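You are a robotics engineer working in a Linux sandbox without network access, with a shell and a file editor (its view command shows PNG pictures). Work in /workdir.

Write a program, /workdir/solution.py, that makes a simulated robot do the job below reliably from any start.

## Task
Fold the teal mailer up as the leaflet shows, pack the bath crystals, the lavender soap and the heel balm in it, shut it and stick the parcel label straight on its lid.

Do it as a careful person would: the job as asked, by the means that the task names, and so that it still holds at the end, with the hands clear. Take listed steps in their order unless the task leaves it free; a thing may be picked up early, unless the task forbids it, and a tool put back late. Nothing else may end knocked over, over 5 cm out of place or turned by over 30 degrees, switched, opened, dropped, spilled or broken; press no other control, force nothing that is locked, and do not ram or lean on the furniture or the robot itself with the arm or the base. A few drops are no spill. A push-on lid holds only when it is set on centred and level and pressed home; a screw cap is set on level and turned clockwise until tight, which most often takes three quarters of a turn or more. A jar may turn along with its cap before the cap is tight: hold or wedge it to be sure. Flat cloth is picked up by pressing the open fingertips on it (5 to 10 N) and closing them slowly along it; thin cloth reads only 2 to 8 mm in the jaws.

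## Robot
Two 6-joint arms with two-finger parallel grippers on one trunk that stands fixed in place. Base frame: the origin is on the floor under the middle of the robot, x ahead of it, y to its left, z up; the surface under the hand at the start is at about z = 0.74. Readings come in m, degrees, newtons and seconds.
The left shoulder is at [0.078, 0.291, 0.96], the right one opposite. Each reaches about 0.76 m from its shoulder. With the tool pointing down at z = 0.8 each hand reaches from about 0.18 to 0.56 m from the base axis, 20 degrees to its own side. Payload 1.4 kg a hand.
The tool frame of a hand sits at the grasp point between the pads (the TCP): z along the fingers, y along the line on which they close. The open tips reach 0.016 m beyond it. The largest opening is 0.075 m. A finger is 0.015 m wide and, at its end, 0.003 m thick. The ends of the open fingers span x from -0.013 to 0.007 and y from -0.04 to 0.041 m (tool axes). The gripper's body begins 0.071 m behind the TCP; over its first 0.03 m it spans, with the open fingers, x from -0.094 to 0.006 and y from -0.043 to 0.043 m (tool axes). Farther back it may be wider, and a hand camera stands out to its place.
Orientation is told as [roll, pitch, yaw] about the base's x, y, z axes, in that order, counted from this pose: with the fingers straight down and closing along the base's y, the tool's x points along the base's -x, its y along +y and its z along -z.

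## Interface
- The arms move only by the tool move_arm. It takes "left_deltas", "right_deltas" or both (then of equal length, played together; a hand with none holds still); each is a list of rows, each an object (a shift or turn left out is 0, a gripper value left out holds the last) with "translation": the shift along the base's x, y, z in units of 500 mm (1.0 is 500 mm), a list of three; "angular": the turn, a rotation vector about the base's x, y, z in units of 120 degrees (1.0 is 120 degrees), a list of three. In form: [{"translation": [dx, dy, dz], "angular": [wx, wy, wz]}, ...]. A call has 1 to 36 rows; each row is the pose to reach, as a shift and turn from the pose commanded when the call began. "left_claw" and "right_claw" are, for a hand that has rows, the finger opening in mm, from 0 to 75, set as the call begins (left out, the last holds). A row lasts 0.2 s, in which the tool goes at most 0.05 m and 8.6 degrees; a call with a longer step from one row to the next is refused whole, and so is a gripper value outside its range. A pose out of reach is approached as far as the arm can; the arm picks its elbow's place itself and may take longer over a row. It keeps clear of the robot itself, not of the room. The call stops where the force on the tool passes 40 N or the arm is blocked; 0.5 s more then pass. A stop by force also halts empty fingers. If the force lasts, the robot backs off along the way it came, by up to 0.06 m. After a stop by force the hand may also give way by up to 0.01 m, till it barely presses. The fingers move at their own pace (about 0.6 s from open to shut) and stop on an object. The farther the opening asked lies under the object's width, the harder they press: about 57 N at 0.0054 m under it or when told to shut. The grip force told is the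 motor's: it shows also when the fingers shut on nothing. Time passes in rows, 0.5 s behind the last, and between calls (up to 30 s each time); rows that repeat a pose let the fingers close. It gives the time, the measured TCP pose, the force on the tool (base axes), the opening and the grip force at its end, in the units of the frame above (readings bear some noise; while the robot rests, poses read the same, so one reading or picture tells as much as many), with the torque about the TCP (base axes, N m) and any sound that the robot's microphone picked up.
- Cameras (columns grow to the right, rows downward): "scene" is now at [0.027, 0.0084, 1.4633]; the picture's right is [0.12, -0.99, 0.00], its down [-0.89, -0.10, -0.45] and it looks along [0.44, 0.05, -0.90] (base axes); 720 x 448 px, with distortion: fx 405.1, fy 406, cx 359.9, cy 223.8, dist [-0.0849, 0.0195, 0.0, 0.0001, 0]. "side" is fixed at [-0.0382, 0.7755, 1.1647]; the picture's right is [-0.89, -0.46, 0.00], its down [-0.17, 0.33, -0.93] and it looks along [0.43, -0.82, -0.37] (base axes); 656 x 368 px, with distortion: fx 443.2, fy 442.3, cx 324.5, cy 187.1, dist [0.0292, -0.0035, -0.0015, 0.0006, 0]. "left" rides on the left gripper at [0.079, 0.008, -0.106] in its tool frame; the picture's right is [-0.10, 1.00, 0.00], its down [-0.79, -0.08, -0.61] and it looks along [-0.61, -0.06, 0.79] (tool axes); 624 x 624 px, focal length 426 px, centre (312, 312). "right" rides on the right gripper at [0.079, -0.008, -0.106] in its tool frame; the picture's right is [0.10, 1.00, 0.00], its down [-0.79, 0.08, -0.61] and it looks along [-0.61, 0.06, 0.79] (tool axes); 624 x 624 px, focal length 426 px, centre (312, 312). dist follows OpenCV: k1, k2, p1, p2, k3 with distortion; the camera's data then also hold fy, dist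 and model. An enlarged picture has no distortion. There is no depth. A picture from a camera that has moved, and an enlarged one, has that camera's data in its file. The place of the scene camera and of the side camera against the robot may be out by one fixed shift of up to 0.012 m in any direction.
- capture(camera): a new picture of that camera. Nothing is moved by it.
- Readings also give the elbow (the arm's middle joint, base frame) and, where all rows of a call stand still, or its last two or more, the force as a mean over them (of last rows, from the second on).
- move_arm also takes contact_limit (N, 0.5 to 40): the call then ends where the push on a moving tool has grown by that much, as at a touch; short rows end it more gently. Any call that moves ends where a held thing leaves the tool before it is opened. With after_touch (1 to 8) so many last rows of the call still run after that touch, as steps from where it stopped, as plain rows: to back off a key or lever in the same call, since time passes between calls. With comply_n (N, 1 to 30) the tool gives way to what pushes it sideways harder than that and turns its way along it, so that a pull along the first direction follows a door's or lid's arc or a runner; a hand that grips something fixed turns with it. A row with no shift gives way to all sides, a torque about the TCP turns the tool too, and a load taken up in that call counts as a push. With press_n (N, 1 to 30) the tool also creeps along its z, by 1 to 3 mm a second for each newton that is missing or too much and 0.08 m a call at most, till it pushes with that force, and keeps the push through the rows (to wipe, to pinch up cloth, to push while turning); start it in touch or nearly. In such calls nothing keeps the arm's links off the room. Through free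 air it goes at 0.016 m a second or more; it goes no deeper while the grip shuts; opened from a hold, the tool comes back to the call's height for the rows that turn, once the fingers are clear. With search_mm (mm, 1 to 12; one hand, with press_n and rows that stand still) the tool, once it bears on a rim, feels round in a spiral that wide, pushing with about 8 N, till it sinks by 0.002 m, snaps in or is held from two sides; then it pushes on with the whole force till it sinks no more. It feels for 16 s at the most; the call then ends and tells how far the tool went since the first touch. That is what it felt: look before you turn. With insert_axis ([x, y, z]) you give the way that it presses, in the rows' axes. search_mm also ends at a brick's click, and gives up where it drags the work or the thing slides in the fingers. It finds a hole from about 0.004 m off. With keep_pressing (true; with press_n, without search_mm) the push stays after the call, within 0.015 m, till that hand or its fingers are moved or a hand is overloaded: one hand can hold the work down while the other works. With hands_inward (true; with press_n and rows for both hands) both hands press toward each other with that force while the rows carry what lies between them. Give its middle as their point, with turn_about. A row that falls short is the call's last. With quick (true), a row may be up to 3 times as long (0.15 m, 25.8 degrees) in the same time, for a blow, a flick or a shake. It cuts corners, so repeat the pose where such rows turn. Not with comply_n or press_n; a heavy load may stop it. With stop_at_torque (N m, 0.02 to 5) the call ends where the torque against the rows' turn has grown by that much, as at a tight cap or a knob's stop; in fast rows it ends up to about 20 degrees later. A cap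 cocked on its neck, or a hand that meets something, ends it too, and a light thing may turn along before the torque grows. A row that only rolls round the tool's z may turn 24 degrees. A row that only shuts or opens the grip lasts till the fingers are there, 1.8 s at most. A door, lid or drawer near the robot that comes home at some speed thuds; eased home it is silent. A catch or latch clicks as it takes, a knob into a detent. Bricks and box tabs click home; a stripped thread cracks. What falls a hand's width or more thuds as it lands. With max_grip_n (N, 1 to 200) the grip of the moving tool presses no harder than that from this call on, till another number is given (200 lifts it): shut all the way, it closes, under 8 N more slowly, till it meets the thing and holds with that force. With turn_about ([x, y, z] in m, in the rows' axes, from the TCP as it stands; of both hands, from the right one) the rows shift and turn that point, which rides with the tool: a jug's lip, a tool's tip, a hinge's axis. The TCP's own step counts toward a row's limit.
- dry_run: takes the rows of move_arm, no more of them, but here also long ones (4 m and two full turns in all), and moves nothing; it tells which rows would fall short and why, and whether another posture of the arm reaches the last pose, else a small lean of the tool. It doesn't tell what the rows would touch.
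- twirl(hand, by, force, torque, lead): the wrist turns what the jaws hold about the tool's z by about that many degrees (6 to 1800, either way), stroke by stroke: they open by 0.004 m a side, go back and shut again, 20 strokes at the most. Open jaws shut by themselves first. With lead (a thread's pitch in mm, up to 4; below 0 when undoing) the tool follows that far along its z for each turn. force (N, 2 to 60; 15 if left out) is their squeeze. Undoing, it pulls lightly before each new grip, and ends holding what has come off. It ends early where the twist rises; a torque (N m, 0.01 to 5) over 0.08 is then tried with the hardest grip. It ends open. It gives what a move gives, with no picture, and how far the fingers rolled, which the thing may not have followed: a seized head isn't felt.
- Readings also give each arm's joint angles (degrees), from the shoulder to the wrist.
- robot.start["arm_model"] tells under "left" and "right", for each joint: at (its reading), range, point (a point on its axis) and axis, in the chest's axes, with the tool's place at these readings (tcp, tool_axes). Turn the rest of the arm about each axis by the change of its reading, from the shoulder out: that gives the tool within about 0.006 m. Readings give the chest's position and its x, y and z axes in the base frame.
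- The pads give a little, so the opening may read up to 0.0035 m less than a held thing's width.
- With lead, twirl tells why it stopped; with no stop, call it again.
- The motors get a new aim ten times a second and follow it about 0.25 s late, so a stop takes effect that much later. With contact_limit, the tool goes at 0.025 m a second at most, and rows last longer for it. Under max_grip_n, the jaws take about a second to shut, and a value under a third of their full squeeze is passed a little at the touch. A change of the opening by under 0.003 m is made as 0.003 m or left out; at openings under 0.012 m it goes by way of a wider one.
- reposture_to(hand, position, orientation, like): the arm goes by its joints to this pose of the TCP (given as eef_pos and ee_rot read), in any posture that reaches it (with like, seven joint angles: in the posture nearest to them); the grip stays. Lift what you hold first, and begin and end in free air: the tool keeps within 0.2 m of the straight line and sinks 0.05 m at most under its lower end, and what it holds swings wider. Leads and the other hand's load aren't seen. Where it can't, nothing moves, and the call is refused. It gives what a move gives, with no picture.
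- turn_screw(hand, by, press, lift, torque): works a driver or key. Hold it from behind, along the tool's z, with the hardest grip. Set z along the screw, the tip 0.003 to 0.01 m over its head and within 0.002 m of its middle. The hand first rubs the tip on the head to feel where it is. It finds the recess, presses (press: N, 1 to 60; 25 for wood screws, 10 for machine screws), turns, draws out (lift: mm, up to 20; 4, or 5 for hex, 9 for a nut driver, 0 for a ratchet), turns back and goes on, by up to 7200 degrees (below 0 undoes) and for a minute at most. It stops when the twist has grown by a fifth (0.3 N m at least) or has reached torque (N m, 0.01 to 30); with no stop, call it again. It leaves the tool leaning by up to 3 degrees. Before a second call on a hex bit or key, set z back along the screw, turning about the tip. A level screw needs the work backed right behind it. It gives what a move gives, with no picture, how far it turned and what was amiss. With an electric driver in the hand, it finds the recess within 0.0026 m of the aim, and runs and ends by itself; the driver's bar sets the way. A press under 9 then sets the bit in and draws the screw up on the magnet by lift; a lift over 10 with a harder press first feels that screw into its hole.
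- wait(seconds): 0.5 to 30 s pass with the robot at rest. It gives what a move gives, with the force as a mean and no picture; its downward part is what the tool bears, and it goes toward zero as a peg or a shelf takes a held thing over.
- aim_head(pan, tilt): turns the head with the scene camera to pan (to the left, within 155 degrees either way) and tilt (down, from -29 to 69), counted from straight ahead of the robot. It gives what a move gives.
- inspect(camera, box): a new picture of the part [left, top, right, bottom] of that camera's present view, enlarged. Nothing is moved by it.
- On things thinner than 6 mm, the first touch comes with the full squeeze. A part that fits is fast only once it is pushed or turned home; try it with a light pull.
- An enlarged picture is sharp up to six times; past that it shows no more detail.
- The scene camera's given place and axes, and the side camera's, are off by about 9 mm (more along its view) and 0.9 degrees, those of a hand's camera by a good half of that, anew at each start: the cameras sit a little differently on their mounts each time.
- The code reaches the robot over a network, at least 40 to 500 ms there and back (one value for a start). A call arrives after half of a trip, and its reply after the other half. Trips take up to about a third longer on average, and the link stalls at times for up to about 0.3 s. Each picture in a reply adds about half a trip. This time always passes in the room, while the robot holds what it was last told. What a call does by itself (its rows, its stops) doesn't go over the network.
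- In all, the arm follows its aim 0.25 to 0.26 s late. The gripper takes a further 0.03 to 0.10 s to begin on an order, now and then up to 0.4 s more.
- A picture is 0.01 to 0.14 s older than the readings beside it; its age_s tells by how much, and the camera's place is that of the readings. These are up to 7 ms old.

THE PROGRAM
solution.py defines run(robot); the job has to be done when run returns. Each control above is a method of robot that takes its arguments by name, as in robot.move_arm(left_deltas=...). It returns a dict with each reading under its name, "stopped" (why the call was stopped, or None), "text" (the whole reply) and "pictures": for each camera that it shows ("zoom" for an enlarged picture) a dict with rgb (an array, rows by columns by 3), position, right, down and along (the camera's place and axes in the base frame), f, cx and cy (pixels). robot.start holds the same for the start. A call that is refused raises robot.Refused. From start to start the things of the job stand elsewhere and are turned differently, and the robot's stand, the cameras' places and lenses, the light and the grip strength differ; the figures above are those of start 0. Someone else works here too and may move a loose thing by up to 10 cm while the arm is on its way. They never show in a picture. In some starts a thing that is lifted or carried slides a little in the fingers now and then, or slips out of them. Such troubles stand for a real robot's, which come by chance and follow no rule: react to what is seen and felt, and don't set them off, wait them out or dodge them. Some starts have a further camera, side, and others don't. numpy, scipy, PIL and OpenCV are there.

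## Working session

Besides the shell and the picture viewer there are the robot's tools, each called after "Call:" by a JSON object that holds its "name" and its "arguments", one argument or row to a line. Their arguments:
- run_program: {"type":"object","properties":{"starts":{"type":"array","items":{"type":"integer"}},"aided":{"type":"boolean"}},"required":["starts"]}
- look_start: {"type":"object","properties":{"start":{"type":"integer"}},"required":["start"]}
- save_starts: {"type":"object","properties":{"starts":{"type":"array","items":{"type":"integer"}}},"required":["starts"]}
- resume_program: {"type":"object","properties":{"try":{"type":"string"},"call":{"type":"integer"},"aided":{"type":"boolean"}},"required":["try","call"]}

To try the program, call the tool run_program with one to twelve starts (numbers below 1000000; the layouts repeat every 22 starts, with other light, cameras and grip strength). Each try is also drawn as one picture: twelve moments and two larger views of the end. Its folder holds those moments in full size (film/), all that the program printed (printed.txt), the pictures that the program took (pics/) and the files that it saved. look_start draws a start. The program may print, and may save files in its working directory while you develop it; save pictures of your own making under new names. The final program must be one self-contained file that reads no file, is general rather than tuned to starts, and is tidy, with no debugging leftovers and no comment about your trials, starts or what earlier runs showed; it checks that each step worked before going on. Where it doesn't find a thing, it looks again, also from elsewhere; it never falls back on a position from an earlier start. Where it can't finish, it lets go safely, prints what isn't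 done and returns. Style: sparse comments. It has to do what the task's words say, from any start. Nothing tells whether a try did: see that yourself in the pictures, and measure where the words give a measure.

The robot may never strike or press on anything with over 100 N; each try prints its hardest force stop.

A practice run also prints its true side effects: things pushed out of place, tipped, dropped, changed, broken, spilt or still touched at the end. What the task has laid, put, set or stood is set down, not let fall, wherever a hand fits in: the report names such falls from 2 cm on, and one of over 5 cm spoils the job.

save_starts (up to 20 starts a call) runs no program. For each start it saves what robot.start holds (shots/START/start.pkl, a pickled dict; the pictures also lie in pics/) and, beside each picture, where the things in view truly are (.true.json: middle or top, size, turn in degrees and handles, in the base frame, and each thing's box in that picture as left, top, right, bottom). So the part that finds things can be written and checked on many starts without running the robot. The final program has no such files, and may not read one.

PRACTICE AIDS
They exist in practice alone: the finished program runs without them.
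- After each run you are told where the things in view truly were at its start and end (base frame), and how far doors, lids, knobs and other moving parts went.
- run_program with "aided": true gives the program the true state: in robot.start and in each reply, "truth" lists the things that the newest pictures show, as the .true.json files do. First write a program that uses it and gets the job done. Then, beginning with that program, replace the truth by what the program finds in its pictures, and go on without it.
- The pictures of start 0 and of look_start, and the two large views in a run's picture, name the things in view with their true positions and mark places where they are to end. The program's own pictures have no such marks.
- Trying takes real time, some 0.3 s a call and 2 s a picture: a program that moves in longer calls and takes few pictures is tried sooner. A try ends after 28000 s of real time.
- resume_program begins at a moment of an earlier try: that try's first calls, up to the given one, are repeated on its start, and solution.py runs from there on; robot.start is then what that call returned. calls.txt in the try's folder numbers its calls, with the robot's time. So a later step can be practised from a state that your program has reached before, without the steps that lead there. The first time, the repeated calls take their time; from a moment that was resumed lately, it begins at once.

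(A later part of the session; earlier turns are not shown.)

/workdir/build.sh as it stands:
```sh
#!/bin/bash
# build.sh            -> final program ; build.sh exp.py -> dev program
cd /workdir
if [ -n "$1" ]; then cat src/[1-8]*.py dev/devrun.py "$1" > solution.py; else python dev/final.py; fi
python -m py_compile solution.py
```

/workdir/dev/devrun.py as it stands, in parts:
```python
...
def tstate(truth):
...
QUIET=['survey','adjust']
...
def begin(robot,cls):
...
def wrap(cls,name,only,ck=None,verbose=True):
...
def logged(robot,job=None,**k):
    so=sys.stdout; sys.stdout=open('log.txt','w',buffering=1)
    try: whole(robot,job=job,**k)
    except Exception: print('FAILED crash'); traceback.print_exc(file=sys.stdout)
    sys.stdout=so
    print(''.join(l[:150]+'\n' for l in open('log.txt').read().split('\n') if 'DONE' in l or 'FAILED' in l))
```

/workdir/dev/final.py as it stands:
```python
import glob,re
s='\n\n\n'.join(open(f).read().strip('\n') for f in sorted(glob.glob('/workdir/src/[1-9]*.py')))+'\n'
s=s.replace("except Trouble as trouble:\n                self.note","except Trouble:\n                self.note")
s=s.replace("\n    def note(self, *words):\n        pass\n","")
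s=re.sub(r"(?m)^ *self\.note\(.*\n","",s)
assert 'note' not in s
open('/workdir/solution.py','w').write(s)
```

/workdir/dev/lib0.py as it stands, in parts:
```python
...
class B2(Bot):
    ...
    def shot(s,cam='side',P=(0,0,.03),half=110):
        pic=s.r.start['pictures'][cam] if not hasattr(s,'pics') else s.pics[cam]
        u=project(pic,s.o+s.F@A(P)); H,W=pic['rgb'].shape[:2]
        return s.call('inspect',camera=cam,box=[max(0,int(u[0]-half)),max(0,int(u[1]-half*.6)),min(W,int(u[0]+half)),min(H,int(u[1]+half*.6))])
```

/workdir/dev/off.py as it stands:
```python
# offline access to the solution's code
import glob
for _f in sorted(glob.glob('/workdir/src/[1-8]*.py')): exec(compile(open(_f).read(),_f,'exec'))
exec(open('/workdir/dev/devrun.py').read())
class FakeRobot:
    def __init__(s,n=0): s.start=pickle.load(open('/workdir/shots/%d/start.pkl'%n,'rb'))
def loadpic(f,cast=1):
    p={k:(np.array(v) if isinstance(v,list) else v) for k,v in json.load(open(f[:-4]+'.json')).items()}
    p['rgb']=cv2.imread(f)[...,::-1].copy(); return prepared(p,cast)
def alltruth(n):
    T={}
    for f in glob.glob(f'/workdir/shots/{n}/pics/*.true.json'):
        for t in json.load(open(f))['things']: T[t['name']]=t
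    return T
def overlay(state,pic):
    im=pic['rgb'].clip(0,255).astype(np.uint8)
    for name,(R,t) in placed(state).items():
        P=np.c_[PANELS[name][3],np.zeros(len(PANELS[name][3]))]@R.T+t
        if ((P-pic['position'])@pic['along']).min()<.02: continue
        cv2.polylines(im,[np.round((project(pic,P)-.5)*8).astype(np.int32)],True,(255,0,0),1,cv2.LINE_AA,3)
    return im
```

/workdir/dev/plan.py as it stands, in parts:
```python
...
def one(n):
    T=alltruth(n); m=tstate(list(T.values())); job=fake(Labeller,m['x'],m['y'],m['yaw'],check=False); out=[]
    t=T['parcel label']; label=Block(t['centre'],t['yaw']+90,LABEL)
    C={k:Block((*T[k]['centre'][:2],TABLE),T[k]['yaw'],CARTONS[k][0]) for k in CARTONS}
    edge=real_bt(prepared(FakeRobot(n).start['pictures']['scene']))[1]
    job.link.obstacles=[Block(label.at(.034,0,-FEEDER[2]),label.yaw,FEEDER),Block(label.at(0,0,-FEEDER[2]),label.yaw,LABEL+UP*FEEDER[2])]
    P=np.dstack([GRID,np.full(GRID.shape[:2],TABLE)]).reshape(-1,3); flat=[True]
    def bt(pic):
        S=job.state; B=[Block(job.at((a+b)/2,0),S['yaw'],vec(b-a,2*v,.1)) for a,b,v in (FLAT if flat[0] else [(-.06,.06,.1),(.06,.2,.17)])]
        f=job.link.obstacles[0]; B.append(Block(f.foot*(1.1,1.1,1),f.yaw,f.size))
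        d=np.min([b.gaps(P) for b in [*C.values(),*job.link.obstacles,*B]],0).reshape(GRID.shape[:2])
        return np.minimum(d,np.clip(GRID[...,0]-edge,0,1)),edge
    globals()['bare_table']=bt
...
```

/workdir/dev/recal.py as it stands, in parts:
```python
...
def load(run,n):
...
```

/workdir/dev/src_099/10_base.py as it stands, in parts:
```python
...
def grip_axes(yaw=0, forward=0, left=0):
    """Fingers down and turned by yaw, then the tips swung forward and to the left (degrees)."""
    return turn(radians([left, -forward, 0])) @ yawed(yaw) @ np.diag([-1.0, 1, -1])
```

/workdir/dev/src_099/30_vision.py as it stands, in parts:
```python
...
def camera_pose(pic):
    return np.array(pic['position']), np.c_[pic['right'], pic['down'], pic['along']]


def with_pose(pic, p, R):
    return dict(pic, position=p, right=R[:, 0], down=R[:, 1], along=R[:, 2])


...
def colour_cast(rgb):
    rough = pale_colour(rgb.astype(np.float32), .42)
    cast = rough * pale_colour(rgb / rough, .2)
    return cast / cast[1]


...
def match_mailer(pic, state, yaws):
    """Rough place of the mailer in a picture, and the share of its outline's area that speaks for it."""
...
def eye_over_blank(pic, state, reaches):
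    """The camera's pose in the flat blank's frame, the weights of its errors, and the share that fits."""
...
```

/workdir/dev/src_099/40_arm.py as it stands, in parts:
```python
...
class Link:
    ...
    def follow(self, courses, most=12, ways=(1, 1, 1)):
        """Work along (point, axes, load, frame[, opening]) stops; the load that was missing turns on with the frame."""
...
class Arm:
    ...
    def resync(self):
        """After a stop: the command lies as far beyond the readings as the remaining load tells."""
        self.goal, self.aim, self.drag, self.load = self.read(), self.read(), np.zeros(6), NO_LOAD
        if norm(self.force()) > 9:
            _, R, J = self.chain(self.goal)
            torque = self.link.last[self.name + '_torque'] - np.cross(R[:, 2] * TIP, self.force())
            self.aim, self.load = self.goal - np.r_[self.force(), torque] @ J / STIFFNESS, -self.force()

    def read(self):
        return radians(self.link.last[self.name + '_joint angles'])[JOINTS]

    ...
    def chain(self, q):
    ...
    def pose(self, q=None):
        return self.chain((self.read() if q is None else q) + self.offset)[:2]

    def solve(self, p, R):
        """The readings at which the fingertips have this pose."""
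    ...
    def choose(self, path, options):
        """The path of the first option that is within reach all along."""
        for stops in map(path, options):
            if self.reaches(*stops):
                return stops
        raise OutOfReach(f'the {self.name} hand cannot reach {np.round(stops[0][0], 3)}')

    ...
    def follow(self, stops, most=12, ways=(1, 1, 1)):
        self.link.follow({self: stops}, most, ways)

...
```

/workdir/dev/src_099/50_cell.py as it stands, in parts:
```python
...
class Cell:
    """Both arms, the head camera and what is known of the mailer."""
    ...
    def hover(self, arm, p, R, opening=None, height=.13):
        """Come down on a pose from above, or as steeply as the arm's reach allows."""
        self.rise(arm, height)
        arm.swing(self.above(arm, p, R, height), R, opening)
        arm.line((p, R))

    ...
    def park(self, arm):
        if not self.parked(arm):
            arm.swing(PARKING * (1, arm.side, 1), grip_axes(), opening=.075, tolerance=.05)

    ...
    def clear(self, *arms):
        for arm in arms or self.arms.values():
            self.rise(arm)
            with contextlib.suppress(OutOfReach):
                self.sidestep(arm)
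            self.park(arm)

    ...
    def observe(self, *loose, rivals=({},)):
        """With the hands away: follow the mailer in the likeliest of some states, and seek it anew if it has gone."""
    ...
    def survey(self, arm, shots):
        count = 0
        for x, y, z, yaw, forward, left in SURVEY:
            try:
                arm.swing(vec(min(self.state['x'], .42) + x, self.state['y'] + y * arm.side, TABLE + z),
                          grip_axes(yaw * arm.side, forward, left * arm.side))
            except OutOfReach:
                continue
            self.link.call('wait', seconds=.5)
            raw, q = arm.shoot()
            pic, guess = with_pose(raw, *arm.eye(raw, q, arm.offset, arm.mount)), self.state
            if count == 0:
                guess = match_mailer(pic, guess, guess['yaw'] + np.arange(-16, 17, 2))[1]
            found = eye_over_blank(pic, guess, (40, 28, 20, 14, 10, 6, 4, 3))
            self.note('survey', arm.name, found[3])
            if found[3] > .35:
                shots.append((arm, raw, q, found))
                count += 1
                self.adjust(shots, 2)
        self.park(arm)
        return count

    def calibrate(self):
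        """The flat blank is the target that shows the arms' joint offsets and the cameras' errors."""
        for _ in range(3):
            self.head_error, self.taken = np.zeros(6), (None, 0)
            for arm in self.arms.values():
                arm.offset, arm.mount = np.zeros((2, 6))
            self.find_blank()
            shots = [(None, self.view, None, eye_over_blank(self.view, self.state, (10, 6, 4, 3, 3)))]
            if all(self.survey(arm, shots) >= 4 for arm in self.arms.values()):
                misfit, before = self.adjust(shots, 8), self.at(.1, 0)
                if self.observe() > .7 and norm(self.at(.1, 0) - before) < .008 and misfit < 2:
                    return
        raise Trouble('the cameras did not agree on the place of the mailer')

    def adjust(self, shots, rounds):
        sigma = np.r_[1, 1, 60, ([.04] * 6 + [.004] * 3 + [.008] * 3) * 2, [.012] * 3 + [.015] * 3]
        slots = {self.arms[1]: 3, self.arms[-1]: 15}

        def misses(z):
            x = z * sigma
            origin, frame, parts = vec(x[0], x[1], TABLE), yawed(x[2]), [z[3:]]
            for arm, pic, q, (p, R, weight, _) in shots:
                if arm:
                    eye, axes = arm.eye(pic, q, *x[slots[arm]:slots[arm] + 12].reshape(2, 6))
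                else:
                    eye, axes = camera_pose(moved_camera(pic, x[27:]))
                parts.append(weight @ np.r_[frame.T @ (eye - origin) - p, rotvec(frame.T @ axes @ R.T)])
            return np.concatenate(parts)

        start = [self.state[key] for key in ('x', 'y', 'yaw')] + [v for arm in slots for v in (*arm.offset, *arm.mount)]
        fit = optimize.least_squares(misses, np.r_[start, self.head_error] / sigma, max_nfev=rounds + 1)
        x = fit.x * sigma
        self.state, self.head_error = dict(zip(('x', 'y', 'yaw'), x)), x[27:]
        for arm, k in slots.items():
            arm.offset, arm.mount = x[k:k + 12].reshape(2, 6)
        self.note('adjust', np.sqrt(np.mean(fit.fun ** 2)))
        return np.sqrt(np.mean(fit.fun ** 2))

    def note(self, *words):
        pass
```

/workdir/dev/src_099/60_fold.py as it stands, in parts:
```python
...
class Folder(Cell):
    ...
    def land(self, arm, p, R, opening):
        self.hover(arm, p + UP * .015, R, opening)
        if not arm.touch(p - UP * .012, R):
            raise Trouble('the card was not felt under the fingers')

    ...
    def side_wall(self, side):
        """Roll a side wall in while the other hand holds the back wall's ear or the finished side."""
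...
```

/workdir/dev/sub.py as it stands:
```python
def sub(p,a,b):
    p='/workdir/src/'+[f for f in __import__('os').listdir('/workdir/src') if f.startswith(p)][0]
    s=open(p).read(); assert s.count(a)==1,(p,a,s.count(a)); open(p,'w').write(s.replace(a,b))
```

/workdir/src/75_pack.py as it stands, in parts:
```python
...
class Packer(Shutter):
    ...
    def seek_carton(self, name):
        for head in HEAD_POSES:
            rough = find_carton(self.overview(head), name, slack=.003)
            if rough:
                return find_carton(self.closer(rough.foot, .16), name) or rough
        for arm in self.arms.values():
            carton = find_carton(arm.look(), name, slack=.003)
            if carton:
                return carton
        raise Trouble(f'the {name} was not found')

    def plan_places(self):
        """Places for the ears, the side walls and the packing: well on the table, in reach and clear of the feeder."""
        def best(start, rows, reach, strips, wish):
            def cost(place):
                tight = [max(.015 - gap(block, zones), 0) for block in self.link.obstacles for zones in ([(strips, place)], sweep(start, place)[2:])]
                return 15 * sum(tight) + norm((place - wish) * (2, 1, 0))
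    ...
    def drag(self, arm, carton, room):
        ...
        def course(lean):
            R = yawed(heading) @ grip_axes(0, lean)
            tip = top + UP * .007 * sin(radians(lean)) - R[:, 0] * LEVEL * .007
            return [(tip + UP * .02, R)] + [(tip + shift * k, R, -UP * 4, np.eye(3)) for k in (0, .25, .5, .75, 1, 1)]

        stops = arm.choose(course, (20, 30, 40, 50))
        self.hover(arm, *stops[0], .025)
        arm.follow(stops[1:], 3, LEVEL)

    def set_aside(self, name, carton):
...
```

View /tmp/m.png

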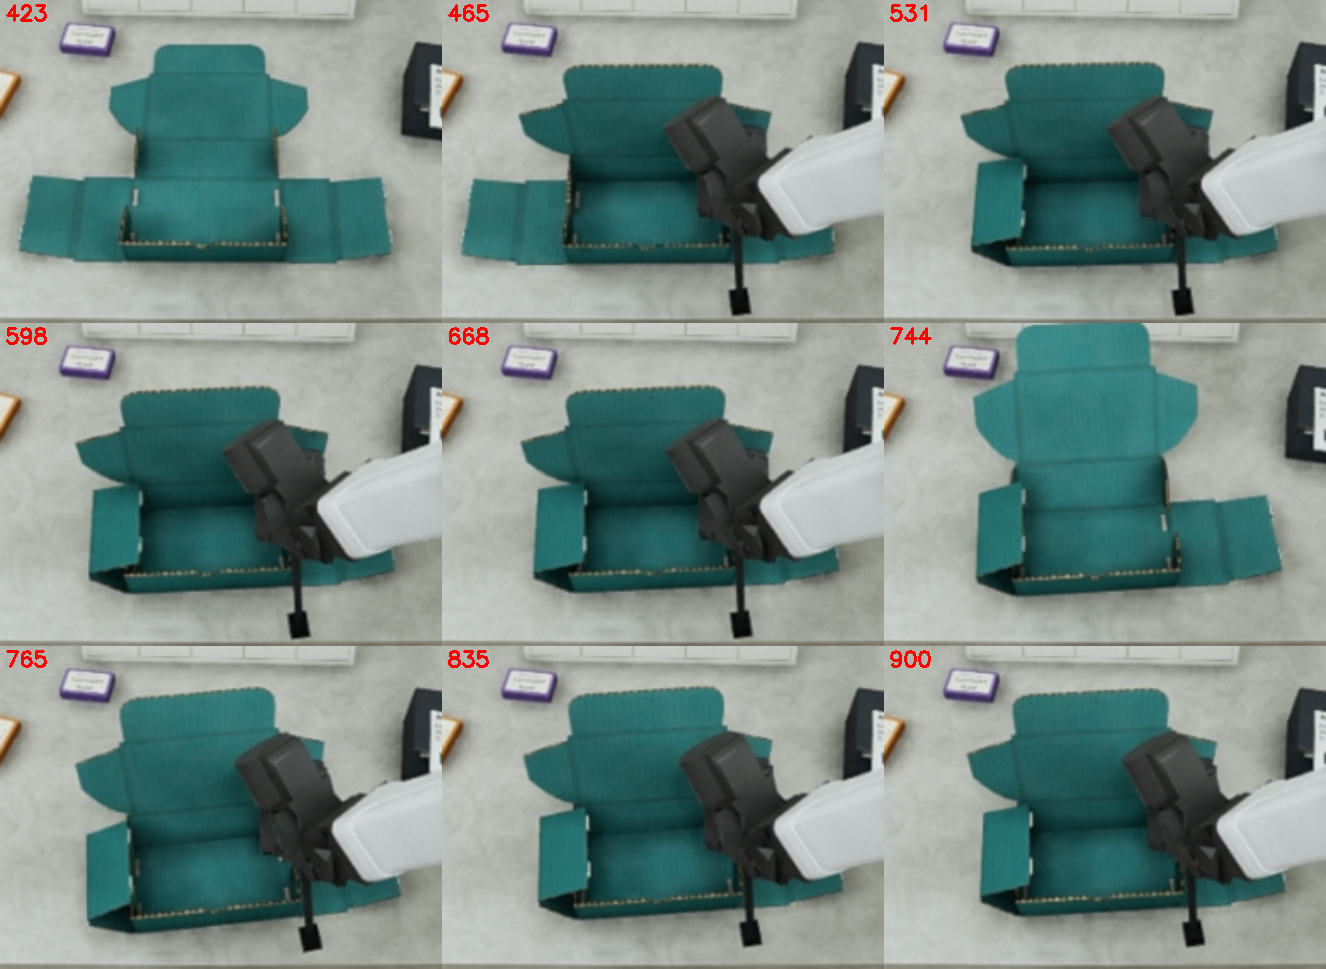

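```bash
cd /workdir; python3 - <<'EOF'
exec(open('/workdir/dev/sub.py').read())
sub('75','''            return [(tip + UP * .02, R)] + [(tip + shift * k, R, -UP * 4, np.eye(3)) for k in (0, .25, .5, .75, 1, 1)]

        stops = arm.choose(course, (20, 30, 40, 50))
        self.hover(arm, *stops[0], .025)
        arm.follow(stops[1:], 3, LEVEL)
''','''            return [(tip + UP * .02, R)] + [(tip + shift * k, R) for k in (0, .25, .5, .75, 1, 1)]

        stops = arm.choose(course, (20, 30, 40, 50))[1:]
        self.land(arm, *stops[0], .025)
        lower = UP * min((arm.pose()[0] - stops[0][0])[2], 0)
        self.note('drag', (arm.pose()[0] - stops[0][0])[2])
        arm.follow([(p + lower, R, -UP * 4, np.eye(3)) for p, R in stops], 3, LEVEL)
''')
EOF
cat > dev/e2.py <<'EOF'
def run(robot):
    wrap(Folder,'side_wall',['front','back','outerL','topL','innerL','outerR','topR','innerR','front earL','front earR','back earL','back earR'],'wall')
    QUIET.clear()
    logged(robot,stop='pack')
EOF
./build.sh dev/e2.py
```

```text
(no output)
```

Call:
{"name": "run_program", "arguments": {
  "starts": [218,207],
  "aided": true
}}

```text
start 218: the program ran to its end; ended at 1239 s after 630 calls; force stops 0; side effects: none; picture: runs/108_start218/film.png
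truly, at the start (base frame, m): teal mailer middle [0.412, 0.071, 0.741], turned -123.0 degrees; bath crystals middle [0.606, 0.345, 0.748], turned 164.0 degrees; teal mailer inside top [0.415, 0.069, 0.743], turned -123.0 degrees; lavender soap middle [0.678, 0.17, 0.748], turned -97.0 degrees; heel balm middle [0.373, -0.465, 0.748], turned 151.0 degrees; parcel label middle [0.547, -0.294, 0.815], turned -100.0 degrees; teal mailer left front ear middle [0.404, 0.222, 0.741], turned to -0.0 degrees (shut 90.0, open 0.0); label feeder middle [0.58, -0.299, 0.777], turned -100.0 degrees; teal mailer left inner wall middle [0.521, 0.238, 0.741], turned to 0.0 degrees (shut 90.0, open 0.0); teal mailer left wall top middle [0.502, 0.209, 0.741], turned to 0.0 degrees (shut 90.0, open 0.0); teal mailer front wall middle [0.336, 0.121, 0.741], turned to 0.0 degrees (shut 90.0, open 0.0); teal mailer left outer wall middle [0.483, 0.18, 0.741], turned to -0.0 degrees (shut 90.0, open 0.0); teal mailer right inner wall middle [0.302, -0.095, 0.741], turned to 0.0 degrees (shut 90.0, open 0.0); teal mailer right wall top middle [0.321, -0.066, 0.741], turned to 0.0 degrees (shut 90.0, open 0.0)
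truly, at the end (base frame, m): teal mailer middle [0.392, 0.004, 0.741], turned -89.0 degrees; bath crystals middle [0.388, 0.037, 0.751], turned -178.0 degrees; teal mailer inside top [0.396, 0.004, 0.743], turned -89.0 degrees; lavender soap middle [0.391, -0.029, 0.751], turned -178.0 degrees; heel balm middle [0.392, 0.034, 0.767], turned -178.0 degrees; parcel label middle [0.547, -0.294, 0.815], turned -100.0 degrees; teal mailer right lid wing middle [0.454, -0.105, 0.863], turned to 0.3 degrees (shut 90.0, open 0.0); label feeder middle [0.58, -0.299, 0.777], turned -100.0 degrees; teal mailer left lid wing middle [0.448, 0.116, 0.863], turned to 1.2 degrees (shut 90.0, open 0.0); teal mailer right wall top middle [0.394, -0.091, 0.805], turned to 90.4 degrees (shut 90.0, open 0.0); teal mailer left wall top middle [0.39, 0.1, 0.805], turned to 88.2 degrees (shut 90.0, open 0.0); teal mailer right front ear middle [0.361, -0.092, 0.772], turned to 89.5 degrees (shut 90.0, open 0.0); teal mailer right outer wall middle [0.394, -0.094, 0.773], turned to 89.6 degrees (shut 90.0, open 0.0); teal mailer left front ear middle [0.357, 0.099, 0.772], turned to 89.5 degrees (shut 90.0, open 0.0); teal mailer left outer wall middle [0.389, 0.103, 0.773], turned to 89.6 degrees (shut 90.0, open 0.0); teal mailer right inner wall middle [0.394, -0.087, 0.773], turned to 89.0 degrees (shut 90.0, open 0.0)
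truly, parts that move: teal mailer left front ear turns from 90 (shut) to 0 (open) degrees: -0 at the start, -21.3 to 151.5 on the way, 89.5 at the end; teal mailer left inner wall turns from 90 (shut) to 0 (open) degrees: 0 at the start, 0 to 110.2 on the way, 91.1 at the end; teal mailer left wall top turns from 90 (shut) to 0 (open) degrees: 0 at the start, 0 to 98.5 on the way, 88.2 at the end; teal mailer front wall turns from 90 (shut) to 0 (open) degrees: 0 at the start, 0 to 144 on the way, 89.3 at the end; teal mailer left outer wall turns from 90 (shut) to 0 (open) degrees: -0 at the start, -0.1 to 90.4 on the way, 89.6 at the end; teal mailer right inner wall turns from 90 (shut) to 0 (open) degrees: 0 at the start, 0 to 108.5 on the way, 89 at the end; teal mailer right wall top turns from 90 (shut) to 0 (open) degrees: 0 at the start, 0 to 99.3 on the way, 90.4 at the end; teal mailer right back ear turns from 90 (shut) to 0 (open) degrees: 0 at the start, 0 to 159.3 on the way, 89.5 at the end
DONE 630 t=1238 real 1408

start 207: the program ran to its end; ended at 1285 s after 661 calls; force stops 0; side effects: none; picture: runs/108_start207/film.png
truly, at the start (base frame, m): teal mailer middle [0.392, 0.098, 0.741], turned -94.0 degrees; bath crystals middle [0.552, 0.483, 0.748], turned 148.0 degrees; teal mailer inside top [0.396, 0.098, 0.743], turned -94.0 degrees; lavender soap middle [0.58, 0.33, 0.748], turned 148.0 degrees; heel balm middle [0.462, -0.228, 0.748], turned -18.0 degrees; parcel label middle [0.587, -0.288, 0.815], turned -50.0 degrees; teal mailer left inner wall middle [0.404, 0.297, 0.741], turned to 0.0 degrees (shut 90.0, open 0.0); teal mailer left front ear middle [0.31, 0.224, 0.741], turned to -0.0 degrees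 (shut 90.0, open 0.0); teal mailer left wall top middle [0.402, 0.262, 0.741], turned to 0.0 degrees (shut 90.0, open 0.0); teal mailer right inner wall middle [0.379, -0.101, 0.741], turned to 0.0 degrees (shut 90.0, open 0.0); label feeder middle [0.612, -0.267, 0.777], turned -50.0 degrees; teal mailer left outer wall middle [0.4, 0.228, 0.741], turned to -0.0 degrees (shut 90.0, open 0.0); teal mailer right wall top middle [0.382, -0.067, 0.741], turned to 0.0 degrees (shut 90.0, open 0.0)
truly, at the end (base frame, m): teal mailer middle [0.381, -0.008, 0.741], turned -92.0 degrees; bath crystals middle [0.38, 0.029, 0.751], turned 176.0 degrees; teal mailer inside top [0.385, -0.008, 0.743], turned -92.0 degrees; lavender soap middle [0.379, -0.036, 0.751], turned 177.0 degrees; heel balm middle [0.388, 0.024, 0.767], turned -3.0 degrees; parcel label middle [0.587, -0.288, 0.815], turned -50.0 degrees; teal mailer left lid wing middle [0.445, 0.1, 0.863], turned to -0.2 degrees (shut 90.0, open 0.0); teal mailer right lid wing middle [0.435, -0.121, 0.863], turned to 0.7 degrees (shut 90.0, open 0.0); teal mailer left wall top middle [0.385, 0.087, 0.805], turned to 88.6 degrees (shut 90.0, open 0.0); teal mailer left front ear middle [0.352, 0.088, 0.772], turned to 89.5 degrees (shut 90.0, open 0.0); teal mailer right wall top middle [0.377, -0.103, 0.805], turned to 89.3 degrees (shut 90.0, open 0.0); teal mailer left outer wall middle [0.385, 0.091, 0.773], turned to 89.6 degrees (shut 90.0, open 0.0); teal mailer right front ear middle [0.344, -0.102, 0.772], turned to 89.5 degrees (shut 90.0, open 0.0); teal mailer left inner wall middle [0.384, 0.083, 0.774], turned to 90.8 degrees (shut 90.0, open 0.0); teal mailer right outer wall middle [0.376, -0.106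, 0.773], turned to 89.6 degrees (shut 90.0, open 0.0); teal mailer left back ear middle [0.417, 0.086, 0.772], turned to 89.5 degrees (shut 90.0, open 0.0)
truly, parts that move: teal mailer left inner wall turns from 90 (shut) to 0 (open) degrees: 0 at the start, 0 to 109.2 on the way, 90.8 at the end; teal mailer left front ear turns from 90 (shut) to 0 (open) degrees: -0 at the start, -32.6 to 151.1 on the way, 89.5 at the end; teal mailer left wall top turns from 90 (shut) to 0 (open) degrees: 0 at the start, 0 to 99 on the way, 88.6 at the end; teal mailer right inner wall turns from 90 (shut) to 0 (open) degrees: 0 at the start, 0 to 107.3 on the way, 90 at the end; teal mailer left outer wall turns from 90 (shut) to 0 (open) degrees: -0 at the start, -0.4 to 90.4 on the way, 89.6 at the end; teal mailer right wall top turns from 90 (shut) to 0 (open) degrees: 0 at the start, -0.1 to 98.1 on the way, 89.3 at the end; teal mailer left back ear turns from 90 (shut) to 0 (open) degrees: 0 at the start, 0 to 162.9 on the way, 89.5 at the end; teal mailer front wall turns from 90 (shut) to 0 (open) degrees: 0 at the start, 0 to 148 on the way, 89.4 at the end
DONE 661 t=1284 real 1442
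```

```bash
cd /workdir; for n in 218 207; do echo == $n; grep -E "survey|adjust|drag|seat|TROUBLE|CK cal" runs/108_start$n/log.txt | cut -c1-90 | tr '\n' ';' ; echo; done; python3 - <<'EOF'
import pickle,numpy as np,sys
exec(open('/workdir/dev/off.py').read())
for f in ['106_start218/ck_room','108_start218/ck_cal','108_start207/ck_cal']:
    d,arms,n,last=pickle.load(open('/workdir/runs/%s.pkl'%f,'rb')); print(f,[degrees(a['offset']).round(2) for a in arms.values()],d['head_error'].round(4))
EOF
for r in 105 106 108; do awk '$1<56{printf "%s ",substr($4,1,1)}' runs/${r}_start218/calls.txt; echo; done; for r in 101 108; do awk '$1<60{printf "%s ",substr($4,1,1)}' runs/${r}_start207/calls.txt; echo; done
```

```text
== 218
8 survey left 0.773 ;8 adjust 0.297 ;11 survey left 0.497 ;11 adjust 0.464 ;14 survey left 0.657 ;14 adjust 0.475 ;17 survey left 0.808 ;17 adjust 0.492 ;20 survey left 0.717 ;20 adjust 0.477 ;23 survey left 0.534 ;23 adjust 0.486 ;26 survey left 0.709 ;26 adjust 0.500 ;30 survey right 0.716 ;30 adjust 0.537 ;33 survey right 0.485 ;33 adjust 0.571 ;36 survey right 0.702 ;36 adjust 0.581 ;39 survey right 0.818 ;39 adjust 0.588 ;42 survey right 0.717 ;42 adjust 0.616 ;45 survey right 0.661 ;45 adjust 0.655 ;48 survey right 0.759 ;48 adjust 0.696 ;49 adjust 0.696 ;CK cal 50 | est (412,66,-34.6)  | true (412,71,-33.0) lid=-90;58 drag 0.003 ;429 seat 0.009 29.500 2 ;497 seat 0.009 28.200 2 ;572 drag 0.003 ;
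== 207
7 survey left 0.827 ;7 adjust 0.995 ;10 survey left 0.671 ;10 adjust 0.421 ;13 survey left 0.646 ;13 adjust 0.448 ;16 survey left 0.842 ;16 adjust 0.448 ;19 survey left 0.355 ;19 adjust 2.723 ;22 survey left 0.757 ;22 adjust 2.636 ;25 survey left 0.607 ;25 adjust 2.544 ;28 survey left 0.739 ;28 adjust 2.490 ;32 survey right 0.812 ;32 adjust 2.420 ;35 survey right 0.701 ;35 adjust 2.352 ;38 survey right 0.583 ;38 adjust 2.285 ;41 survey right 0.840 ;41 adjust 2.228 ;44 survey right 0.756 ;44 adjust 2.183 ;47 survey right 0.618 ;47 adjust 2.135 ;50 survey right 0.704 ;50 adjust 2.104 ;51 adjust 2.104 ;58 survey left 0.825 ;58 adjust 0.992 ;61 survey left 0.671 ;61 adjust 0.420 ;64 survey left 0.637 ;64 adjust 0.445 ;67 survey left 0.850 ;67 adjust 0.456 ;70 survey left 0.357 ;70 adjust 2.258 ;73 survey left 0.738 ;73 adjust 2.194 ;76 survey left 0.615 ;76 adjust 2.128 ;79 survey left 0.736 ;79 adjust 2.084 ;83 survey right 0.830 ;83 adjust 2.031 ;86 survey right 0.687 ;86 adjust 1.977 ;89 survey right 0.601 ;89 adjust 1.923 ;92 survey right 0.856 ;92 adjust 1.880 ;95 survey right 0.729 ;95 adjust 1.849 ;98 survey right 0.597 ;98 adjust 1.810 ;101 survey right 0.720 ;101 adjust 1.788 ;102 adjust 1.788 ;CK cal 103 | est (398,111,-2.1)  | true (392,98,-4.0) ;461 seat 0.020 6.900 0 ;463 seat 0.018 7.100 0 ;479 seat 0.009 34.300 2 ;534 seat 0.018 6.600 0 ;549 seat 0.009 34.100 2 ;
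106_start218/ck_room [array([ 1.79, -0.45,  0.62, -1.67,  1.63, -2.3 ]), array([-1.72, -0.03,  0.73,  1.6 , -1.63, -2.75])] [ 0.0045  0.0095 -0.0012  0.0088  0.0087 -0.0136]
108_start218/ck_cal [array([ 1.81, -0.42,  0.53, -1.64,  1.65, -2.31]), array([-1.79,  0.02,  0.68,  1.59, -1.65, -2.79])] [ 0.0051  0.0098 -0.0011  0.0082  0.0087 -0.014 ]
108_start207/ck_cal [array([-1.96, -0.01, -0.33,  1.1 ,  0.31, -2.05]), array([ 2.03, -0.26,  0.27, -4.04,  0.69,  0.89])] [-0.0016 -0.01    0.0136 -0.0184  0.0086  0.0366]
m m a w c m w c m w c m w c m w c m w c m w c m w c m m w c m w c m w c m w c m w c m w c m w c m c i i i i m 
m m a w c m w c m w c m w c m w c m w c m w c m w c m m w c m w c m w c m w c m w c m w c m w c m c i i i i m 
m m a w c m w c m w c m w c m w c m w c m w c m w c m m w c m w c m w c m w c m w c m w c m w c m c i i i i m 
m a w c m w c m w c m w c m w c m w c m w c m w c m w c m m w c m w c m w c m w c m w c m w c m w c m c i i i i m m m 
m a w c m w c m w c m w c m w c m w c m w c m w c m w c m m w c m w c m w c m w c m w c m w c m w c m c a w c m w c m 
```

```bash
cd /workdir
cat > dev/recal.py <<'EOF'
# replay the calibration offline from a run's pictures
exec(open('/workdir/dev/off.py').read())
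from multiprocessing import Pool
Cell.note=lambda *a:None
def replay(d,cls=None):
    n=int(d.split('start')[1]); rob=FakeRobot(n%22); job=(cls or Cell)(rob)
    fs=sorted(glob.glob(d+'/pics/*.png'),key=lambda f:(int(f.split('/')[-1].split('_')[0]),f))
    cast={c:colour_cast(cv2.imread(d+'/pics/000_%s.png'%c)[...,::-1]) for c in('scene','left','right')}
    fs=[f for f in fs if '/000_' not in f]
    end=[i for i,f in enumerate(fs) if f.endswith('scene.png')][1]
    job.view=loadpic(fs[0],cast['scene']); job.state=match_mailer(job.view,job.state,range(-180,180,4))[1]
    shots=[(None,job.view,None,eye_over_blank(job.view,job.state,(10,6,4,3,3)))]; queue={}
    for arm in job.arms.values():
        p,R,_=arm.chain(arm.read()); e,A=camera_pose(rob.start['pictures'][arm.name]); ce,cA=R.T@(e-p),R.T@A; queue[arm]=[]
        for f in fs[1:end]:
            if not f.endswith(arm.name+'.png'): continue
            pic=loadpic(f,cast[arm.name]); e,A=camera_pose(pic); R=A@cA.T
            arm.spare=lambda q:99; q=arm.solve(e-R@ce,R); p,R,_=arm.chain(q)
            queue[arm].append((with_pose(pic,R.T@(e-p),R.T@A),q))
    return job,shots,queue
def tips(job):
    out=[]
    for arm in job.arms.values():
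        o=arm.offset; arm.offset=np.zeros(6)
        qs=[arm.solve(vec(.39,.1*arm.side,.77),grip_axes(0,45)),arm.solve(vec(.7,.21*arm.side,.76),grip_axes(0,40))]; arm.offset=o
        out+=[arm.pose(q)[0]-job.at(0,0) for q in qs]
    return np.array(out)*1e3
RUNS=sorted(glob.glob('/workdir/runs/10[15]_start*'))
EOF
cat > /tmp/t7.py <<'EOF'
exec(open('/workdir/dev/recal.py').read())
def one(d):
    job,shots,queue=replay(d); log=[]
    for arm,Q in queue.items():
        count=0
        for raw,q in Q:
            pic, guess = with_pose(raw, *arm.eye(raw, q, arm.offset, arm.mount)), job.state
            if count == 0: guess = match_mailer(pic, guess, guess['yaw'] + np.arange(-16, 17, 2))[1]
            found = eye_over_blank(pic, guess, (40, 28, 20, 14, 10, 6, 4, 3))
            if found[3]>.35: shots.append((arm,raw,q,found)); count+=1; m=job.adjust(shots,2); log.append('%.0f:%.1f'%(found[3]*100,m))
            else: log.append('%.0f:-'%(found[3]*100))
        log.append('|')
    m=job.adjust(shots,8)
    return d[-3:]+' %.2f '%m+' '.join(log)
with Pool(2) as P:
    for r in P.imap(one,RUNS): print(r,flush=True)
EOF
time python3 /tmp/t7.py
```

```text
200 0.65 77:1.1 59:0.5 70:0.5 86:0.6 81:0.6 76:0.6 74:0.6 | 80:0.6 64:0.6 74:0.6 83:0.6 32:- 69:0.7 75:0.6 80:0.7 |
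201 0.66 72:0.3 63:0.5 74:0.6 85:0.6 77:0.6 71:0.6 71:0.6 | 75:0.6 72:0.6 78:0.6 84:0.6 71:0.6 73:0.6 79:0.7 |
202 0.81 72:0.2 75:0.5 75:0.5 84:0.6 42:0.6 72:0.7 64:0.7 81:0.7 | 7:- 67:0.7 84:0.7 73:0.8 57:0.8 73:0.8 |
203 0.60 83:0.2 68:0.3 60:0.4 87:0.4 74:0.4 71:0.4 71:0.5 | 83:0.5 71:0.5 62:0.5 89:0.5 74:0.6 66:0.6 74:0.6 |
204 0.56 77:0.2 56:0.3 65:0.3 86:0.3 63:0.4 73:0.4 58:0.4 69:0.4 | 58:0.4 70:0.5 82:0.5 68:0.5 66:0.5 75:0.6 |
205 0.62 81:0.2 68:0.4 69:0.4 89:0.5 69:0.5 74:0.5 73:0.5 70:0.5 | 52:0.5 76:0.5 82:0.6 68:0.6 66:0.6 77:0.6 |
206 0.66 76:1.0 58:0.4 71:0.4 79:0.4 34:- 72:0.5 65:0.5 75:0.5 | 86:0.6 67:0.6 65:0.6 92:0.6 59:0.6 77:0.7 55:0.6 72:0.7 |
207 1.75 83:1.0 67:0.4 63:0.4 85:0.5 36:2.2 73:2.1 62:2.1 74:2.0 | 81:2.0 70:1.9 59:1.9 84:1.8 77:1.8 61:1.8 72:1.7 |
208 0.69 78:1.2 63:0.4 64:0.5 83:0.5 80:0.5 70:0.6 74:0.6 | 80:0.6 72:0.6 66:0.6 90:0.6 82:0.7 72:0.7 77:0.7 |
209 0.63 79:1.1 68:0.5 68:0.5 87:0.5 77:0.6 70:0.6 65:0.6 | 79:0.6 60:0.6 74:0.6 78:0.6 70:0.6 65:0.6 76:0.6 |
210 0.58 79:0.6 65:0.5 67:0.5 85:0.5 71:0.5 71:0.5 69:0.5 | 66:0.5 75:0.5 82:0.5 70:0.6 78:0.6 |
211 0.75 78:1.5 58:0.5 66:0.5 77:0.5 72:0.6 56:0.6 70:0.7 | 73:0.7 53:0.7 55:0.7 81:0.7 41:0.7 72:0.7 50:0.7 71:0.7 |
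212 0.77 76:0.2 59:0.3 56:0.3 84:0.3 44:0.4 75:0.4 52:0.4 70:0.5 | 81:0.6 62:0.6 69:0.6 75:0.7 70:0.8 64:0.7 74:0.8 |
213 0.72 84:1.0 67:0.4 64:0.4 87:0.5 70:0.5 78:0.5 70:0.5 74:0.6 | 80:0.5 68:0.6 69:0.6 84:0.6 72:0.7 65:0.7 74:0.7 |
214 0.69 81:0.4 60:0.4 70:0.4 88:0.4 83:0.4 76:0.4 75:0.4 | 80:0.5 78:0.5 69:0.5 82:0.6 68:0.6 72:0.6 80:0.7 |
215 0.73 80:0.3 67:0.3 61:0.4 89:0.4 51:0.4 76:0.5 57:0.5 76:0.5 | 84:0.6 65:0.7 71:0.7 81:0.7 74:0.7 65:0.7 75:0.7 |
216 0.62 85:1.1 70:0.4 73:0.4 85:0.5 46:0.5 74:0.5 71:0.5 76:0.5 | 65:0.6 59:0.6 81:0.6 76:0.6 74:0.6 |
217 0.71 81:0.5 67:0.3 68:0.4 78:0.4 29:- 70:0.5 63:0.5 68:0.5 | 76:0.6 65:0.6 62:0.6 85:0.7 74:0.7 54:0.7 72:0.7 |
218 0.69 77:0.3 49:0.5 64:0.5 82:0.5 72:0.5 53:0.5 71:0.5 | 72:0.6 50:0.6 69:0.6 82:0.6 72:0.6 65:0.7 76:0.7 |
219 0.69 79:0.9 66:0.4 62:0.4 80:0.4 39:0.4 75:0.5 70:0.5 75:0.5 | 53:0.6 59:0.6 82:0.6 79:0.7 53:0.7 72:0.7 |
220 1.41 81:0.1 72:0.2 63:0.2 86:0.3 43:1.1 79:1.1 64:1.0 72:1.0 | 85:1.0 67:1.0 65:1.0 89:1.0 40:1.5 82:1.4 68:1.4 76:1.4 |
221 0.66 83:0.5 78:0.4 70:0.4 86:0.4 80:0.4 65:0.5 76:0.5 | 81:0.5 74:0.6 66:0.6 86:0.6 73:0.6 70:0.6 76:0.7 |
222 0.62 74:0.3 58:0.3 69:0.3 85:0.4 77:0.5 63:0.5 72:0.5 | 77:0.6 62:0.6 69:0.6 76:0.6 36:0.6 73:0.6 71:0.6 79:0.6 |
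223 0.61 72:0.5 50:0.4 74:0.4 85:0.5 72:0.5 52:0.5 75:0.5 | 76:0.5 74:0.5 79:0.5 90:0.5 70:0.6 72:0.6 79:0.6 |
real	3m32.987s
user	6m47.112s
sys	0m3.421s
```

```bash
cd /workdir; python3 - <<'EOF'
exec(open('/workdir/dev/sub.py').read())
sub('50','''        count = 0
        for x, y, z, yaw, forward, left in SURVEY:''','''        for x, y, z, yaw, forward, left in SURVEY:''')
sub('50','''            if count == 0:
''','''            if shots[-1][0] is not arm:
''')
sub('50','''                shots.append((arm, raw, q, found))
                count += 1
                self.adjust(shots, 2)
        self.park(arm)
        return count
''','''                shots.append((arm, raw, q, found))
                self.adjust(shots, 2)
        self.park(arm)
''')
sub('50','''            if all(self.survey(arm, shots) >= 4 for arm in self.arms.values()):
                misfit, before = self.adjust(shots, 8), self.at(.1, 0)
                if self.observe() > .7 and norm(self.at(.1, 0) - before) < .008 and misfit < 2:
                    return
''','''            for arm in self.arms.values():
                self.survey(arm, shots)
            while all(sum(shot[0] is arm for shot in shots) >= 4 for arm in self.arms.values()):
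                misfits, before = self.adjust(shots, 8)[1:], self.at(.1, 0)
                if misfits.max() > 1.8:
                    del shots[misfits.argmax() + 1]
                elif self.observe() > .7 and norm(self.at(.1, 0) - before) < .008:
                    return
                else:
                    break
''')
sub('50','''    def adjust(self, shots, rounds):
''','''    def adjust(self, shots, rounds):
        """Fit the blank's place and all errors to the pictures; tells how badly each picture agrees."""
''')
sub('50','''        self.note('adjust', np.sqrt(np.mean(fit.fun ** 2)))
        return np.sqrt(np.mean(fit.fun ** 2))
''','''        self.note('adjust', np.sqrt(np.mean(fit.fun ** 2)))
        return norm(fit.fun[-6 * len(shots):].reshape(-1, 6), axis=1) / np.sqrt(6)
''')
EOF
cat > /tmp/t8.py <<'EOF'
exec(open('/workdir/dev/recal.py').read())
def one(d):
    job,shots,queue=replay(d); log=[]
    for arm,Q in queue.items():
        for raw,q in Q:
            pic, guess = with_pose(raw, *arm.eye(raw, q, arm.offset, arm.mount)), job.state
            if shots[-1][0] is not arm: guess = match_mailer(pic, guess, guess['yaw'] + np.arange(-16, 17, 2))[1]
            found = eye_over_blank(pic, guess, (40, 28, 20, 14, 10, 6, 4, 3))
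            if found[3]>.35: shots.append((arm,raw,q,found)); m=job.adjust(shots,2)
    m=job.adjust(shots,8); t0=tips(job); s=d[-3:]+' head %.1f top %s'%(m[0],np.sort(m[1:])[::-1][:3].round(1))
    pickle.dump((job.head_error,{k:(a.offset,a.mount) for k,a in job.arms.items()}),open('/tmp/cal_%s.pkl'%d[-3:],'wb'))
    k=0
    while m[1:].max()>1.8: del shots[m[1:].argmax()+1]; m=job.adjust(shots,8); k+=1
    if k: s+=' dropped %d -> %.1f; tips change %s'%(k,m[1:].max(),(tips(job)-t0).round(0).tolist())
    return s
with Pool(2) as P:
    for r in P.imap(one,RUNS): print(r,flush=True)
EOF
time python3 /tmp/t8.py
cat > dev/d5.py <<'EOF'
RESUME='108_start218/ck_wall.pkl'
def run(robot):
    wrap(Folder,'side_wall',['front','back','outerL','topL','innerL','front earL','back earL'])
    job=begin(robot,Labeller); job.link.n=382
    job.head_error,c=pickle.loads(CAL)
    for k,a in job.arms.items(): a.offset,a.mount=c[k]; a.resync()
    job.taken=((0,60),-1)
    so=sys.stdout; sys.stdout=open('log.txt','w',buffering=1)
    job.observe(); print(job.state,tstate(job.link.truth))
    try: job.side_wall(1)
    except Trouble as e: print('FAILED',e)
    sys.stdout=so
EOF
python3 - <<'EOF'
s=open('/workdir/dev/d5.py').read()
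open('/workdir/dev/d5b.py','w').write('CAL=%r\n'%open('/tmp/cal_218.pkl','rb').read()+s)
EOF
./build.sh dev/d5b.py
```

```text
200 head 0.3 top [0.7 0.7 0.6]
201 head 0.2 top [0.9 0.9 0.7]
202 head 0.2 top [1.1 1.  1. ]
203 head 0.2 top [0.9 0.8 0.7]
204 head 0.2 top [0.9 0.8 0.7]
205 head 0.1 top [0.9 0.8 0.8]
206 head 0.2 top [0.9 0.8 0.8]
207 head 0.4 top [6.8 1.5 1.4] dropped 1 -> 1.1; tips change [[0.0, 2.0, -2.0], [1.0, 1.0, -3.0], [0.0, -0.0, 0.0], [1.0, 1.0, 0.0]]
208 head 0.3 top [0.8 0.8 0.7]
209 head 0.2 top [0.8 0.8 0.7]
210 head 0.2 top [1.  0.6 0.6]
211 head 0.3 top [1. 1. 1.]
212 head 0.2 top [1.4 1.  0.9]
213 head 0.2 top [1.1 1.  1. ]
214 head 0.2 top [1.  0.9 0.9]
215 head 0.5 top [0.9 0.8 0.8]
216 head 0.1 top [0.9 0.8 0.7]
217 head 0.4 top [1.  0.8 0.8]
218 head 0.3 top [1.1 1.  0.9]
219 head 0.2 top [1.  0.8 0.8]
220 head 0.1 top [4.6 3.3 1.2] dropped 2 -> 0.9; tips change [[0.0, 0.0, -1.0], [1.0, -1.0, -2.0], [-0.0, -1.0, -1.0], [0.0, 0.0, -2.0]]
221 head 0.3 top [0.8 0.8 0.7]
222 head 0.2 top [0.9 0.8 0.8]
223 head 0.3 top [0.9 0.8 0.7]
real	3m20.215s
user	6m23.062s
sys	0m3.242s
```

Call:
{"name": "resume_program", "arguments": {
  "try": "105_start218",
  "call": 382,
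  "aided": true
}}

```text
start 218: the program ran to its end; ended at 1337 s after 305 calls; force stops 0; side effects: gift box right back ear is still touched; picture: runs/109_start218/film.png
truly, at the start (base frame, m): teal mailer middle [0.412, 0.071, 0.741], turned -123.0 degrees; bath crystals middle [0.606, 0.345, 0.748], turned 164.0 degrees; teal mailer inside top [0.415, 0.069, 0.743], turned -123.0 degrees; lavender soap middle [0.678, 0.17, 0.748], turned -97.0 degrees; heel balm middle [0.373, -0.465, 0.748], turned 151.0 degrees; parcel label middle [0.547, -0.294, 0.815], turned -100.0 degrees; teal mailer left front ear middle [0.404, 0.222, 0.741], turned to -0.0 degrees (shut 90.0, open 0.0); label feeder middle [0.58, -0.299, 0.777], turned -100.0 degrees; teal mailer left inner wall middle [0.521, 0.238, 0.741], turned to 0.0 degrees (shut 90.0, open 0.0); teal mailer left wall top middle [0.502, 0.209, 0.741], turned to 0.0 degrees (shut 90.0, open 0.0); teal mailer front wall middle [0.336, 0.121, 0.741], turned to 0.0 degrees (shut 90.0, open 0.0); teal mailer left outer wall middle [0.483, 0.18, 0.741], turned to -0.0 degrees (shut 90.0, open 0.0); teal mailer right inner wall middle [0.302, -0.095, 0.741], turned to 0.0 degrees (shut 90.0, open 0.0); teal mailer right wall top middle [0.321, -0.066, 0.741], turned to 0.0 degrees (shut 90.0, open 0.0)
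truly, at the end (base frame, m): teal mailer middle [0.407, 0.027, 0.741], turned -84.0 degrees; bath crystals middle [0.606, 0.345, 0.748], turned 164.0 degrees; teal mailer inside top [0.411, 0.028, 0.743], turned -84.0 degrees; lavender soap middle [0.711, 0.218, 0.748], turned -98.0 degrees; heel balm middle [0.373, -0.465, 0.748], turned 151.0 degrees; parcel label middle [0.547, -0.294, 0.815], turned -100.0 degrees; teal mailer right back ear middle [0.448, -0.061, 0.771], turned to 96.7 degrees (shut 90.0, open 0.0); teal mailer right front ear middle [0.382, -0.071, 0.773], turned to 90.5 degrees (shut 90.0, open 0.0); teal mailer right outer wall middle [0.42, -0.102, 0.742], turned to 0.6 degrees (shut 90.0, open 0.0); teal mailer right wall top middle [0.424, -0.137, 0.742], turned to 0.3 degrees (shut 90.0, open 0.0); teal mailer right lid wing middle [0.485, -0.075, 0.862], turned to 0.6 degrees (shut 90.0, open 0.0); teal mailer back wall middle [0.465, 0.033, 0.773], turned to 91.5 degrees (shut 90.0, open 0.0); teal mailer front wall middle [0.346, 0.021, 0.773], turned to 86.0 degrees (shut 90.0, open 0.0); teal mailer right inner wall middle [0.428, -0.17, 0.75], turned to 14.3 degrees (shut 90.0, open 0.0); teal mailer lid middle [0.474, 0.034, 0.861], turned to -11.7 degrees (shut 90.0, open 0.0); teal mailer left back ear middle [0.428, 0.125, 0.771], turned to 89.4 degrees (shut 90.0, open 0.0)
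truly, parts that move: teal mailer left front ear turns from 90 (shut) to 0 (open) degrees: -0 at the start, -21.1 to 151.5 on the way, 89.5 at the end; teal mailer left inner wall turns from 90 (shut) to 0 (open) degrees: 0 at the start, 0 to 129.5 on the way, 72.6 at the end; teal mailer left wall top turns from 90 (shut) to 0 (open) degrees: 0 at the start, 0 to 71.2 on the way, 41 at the end; teal mailer front wall turns from 90 (shut) to 0 (open) degrees: 0 at the start, 0 to 143.9 on the way, 86 at the end; teal mailer left outer wall turns from 90 (shut) to 0 (open) degrees: -0 at the start, -0.1 to 90.6 on the way, 51.9 at the end; teal mailer right inner wall turns from 90 (shut) to 0 (open) degrees: 0 at the start, 0 to 39.5 on the way, 14.3 at the end; teal mailer right wall top turns from 90 (shut) to 0 (open) degrees: 0 at the start, 0 to 4.9 on the way, 0.3 at the end; teal mailer right back ear turns from 90 (shut) to 0 (open) degrees: 0 at the start, 0 to 161.3 on the way, 96.7 at the end
```

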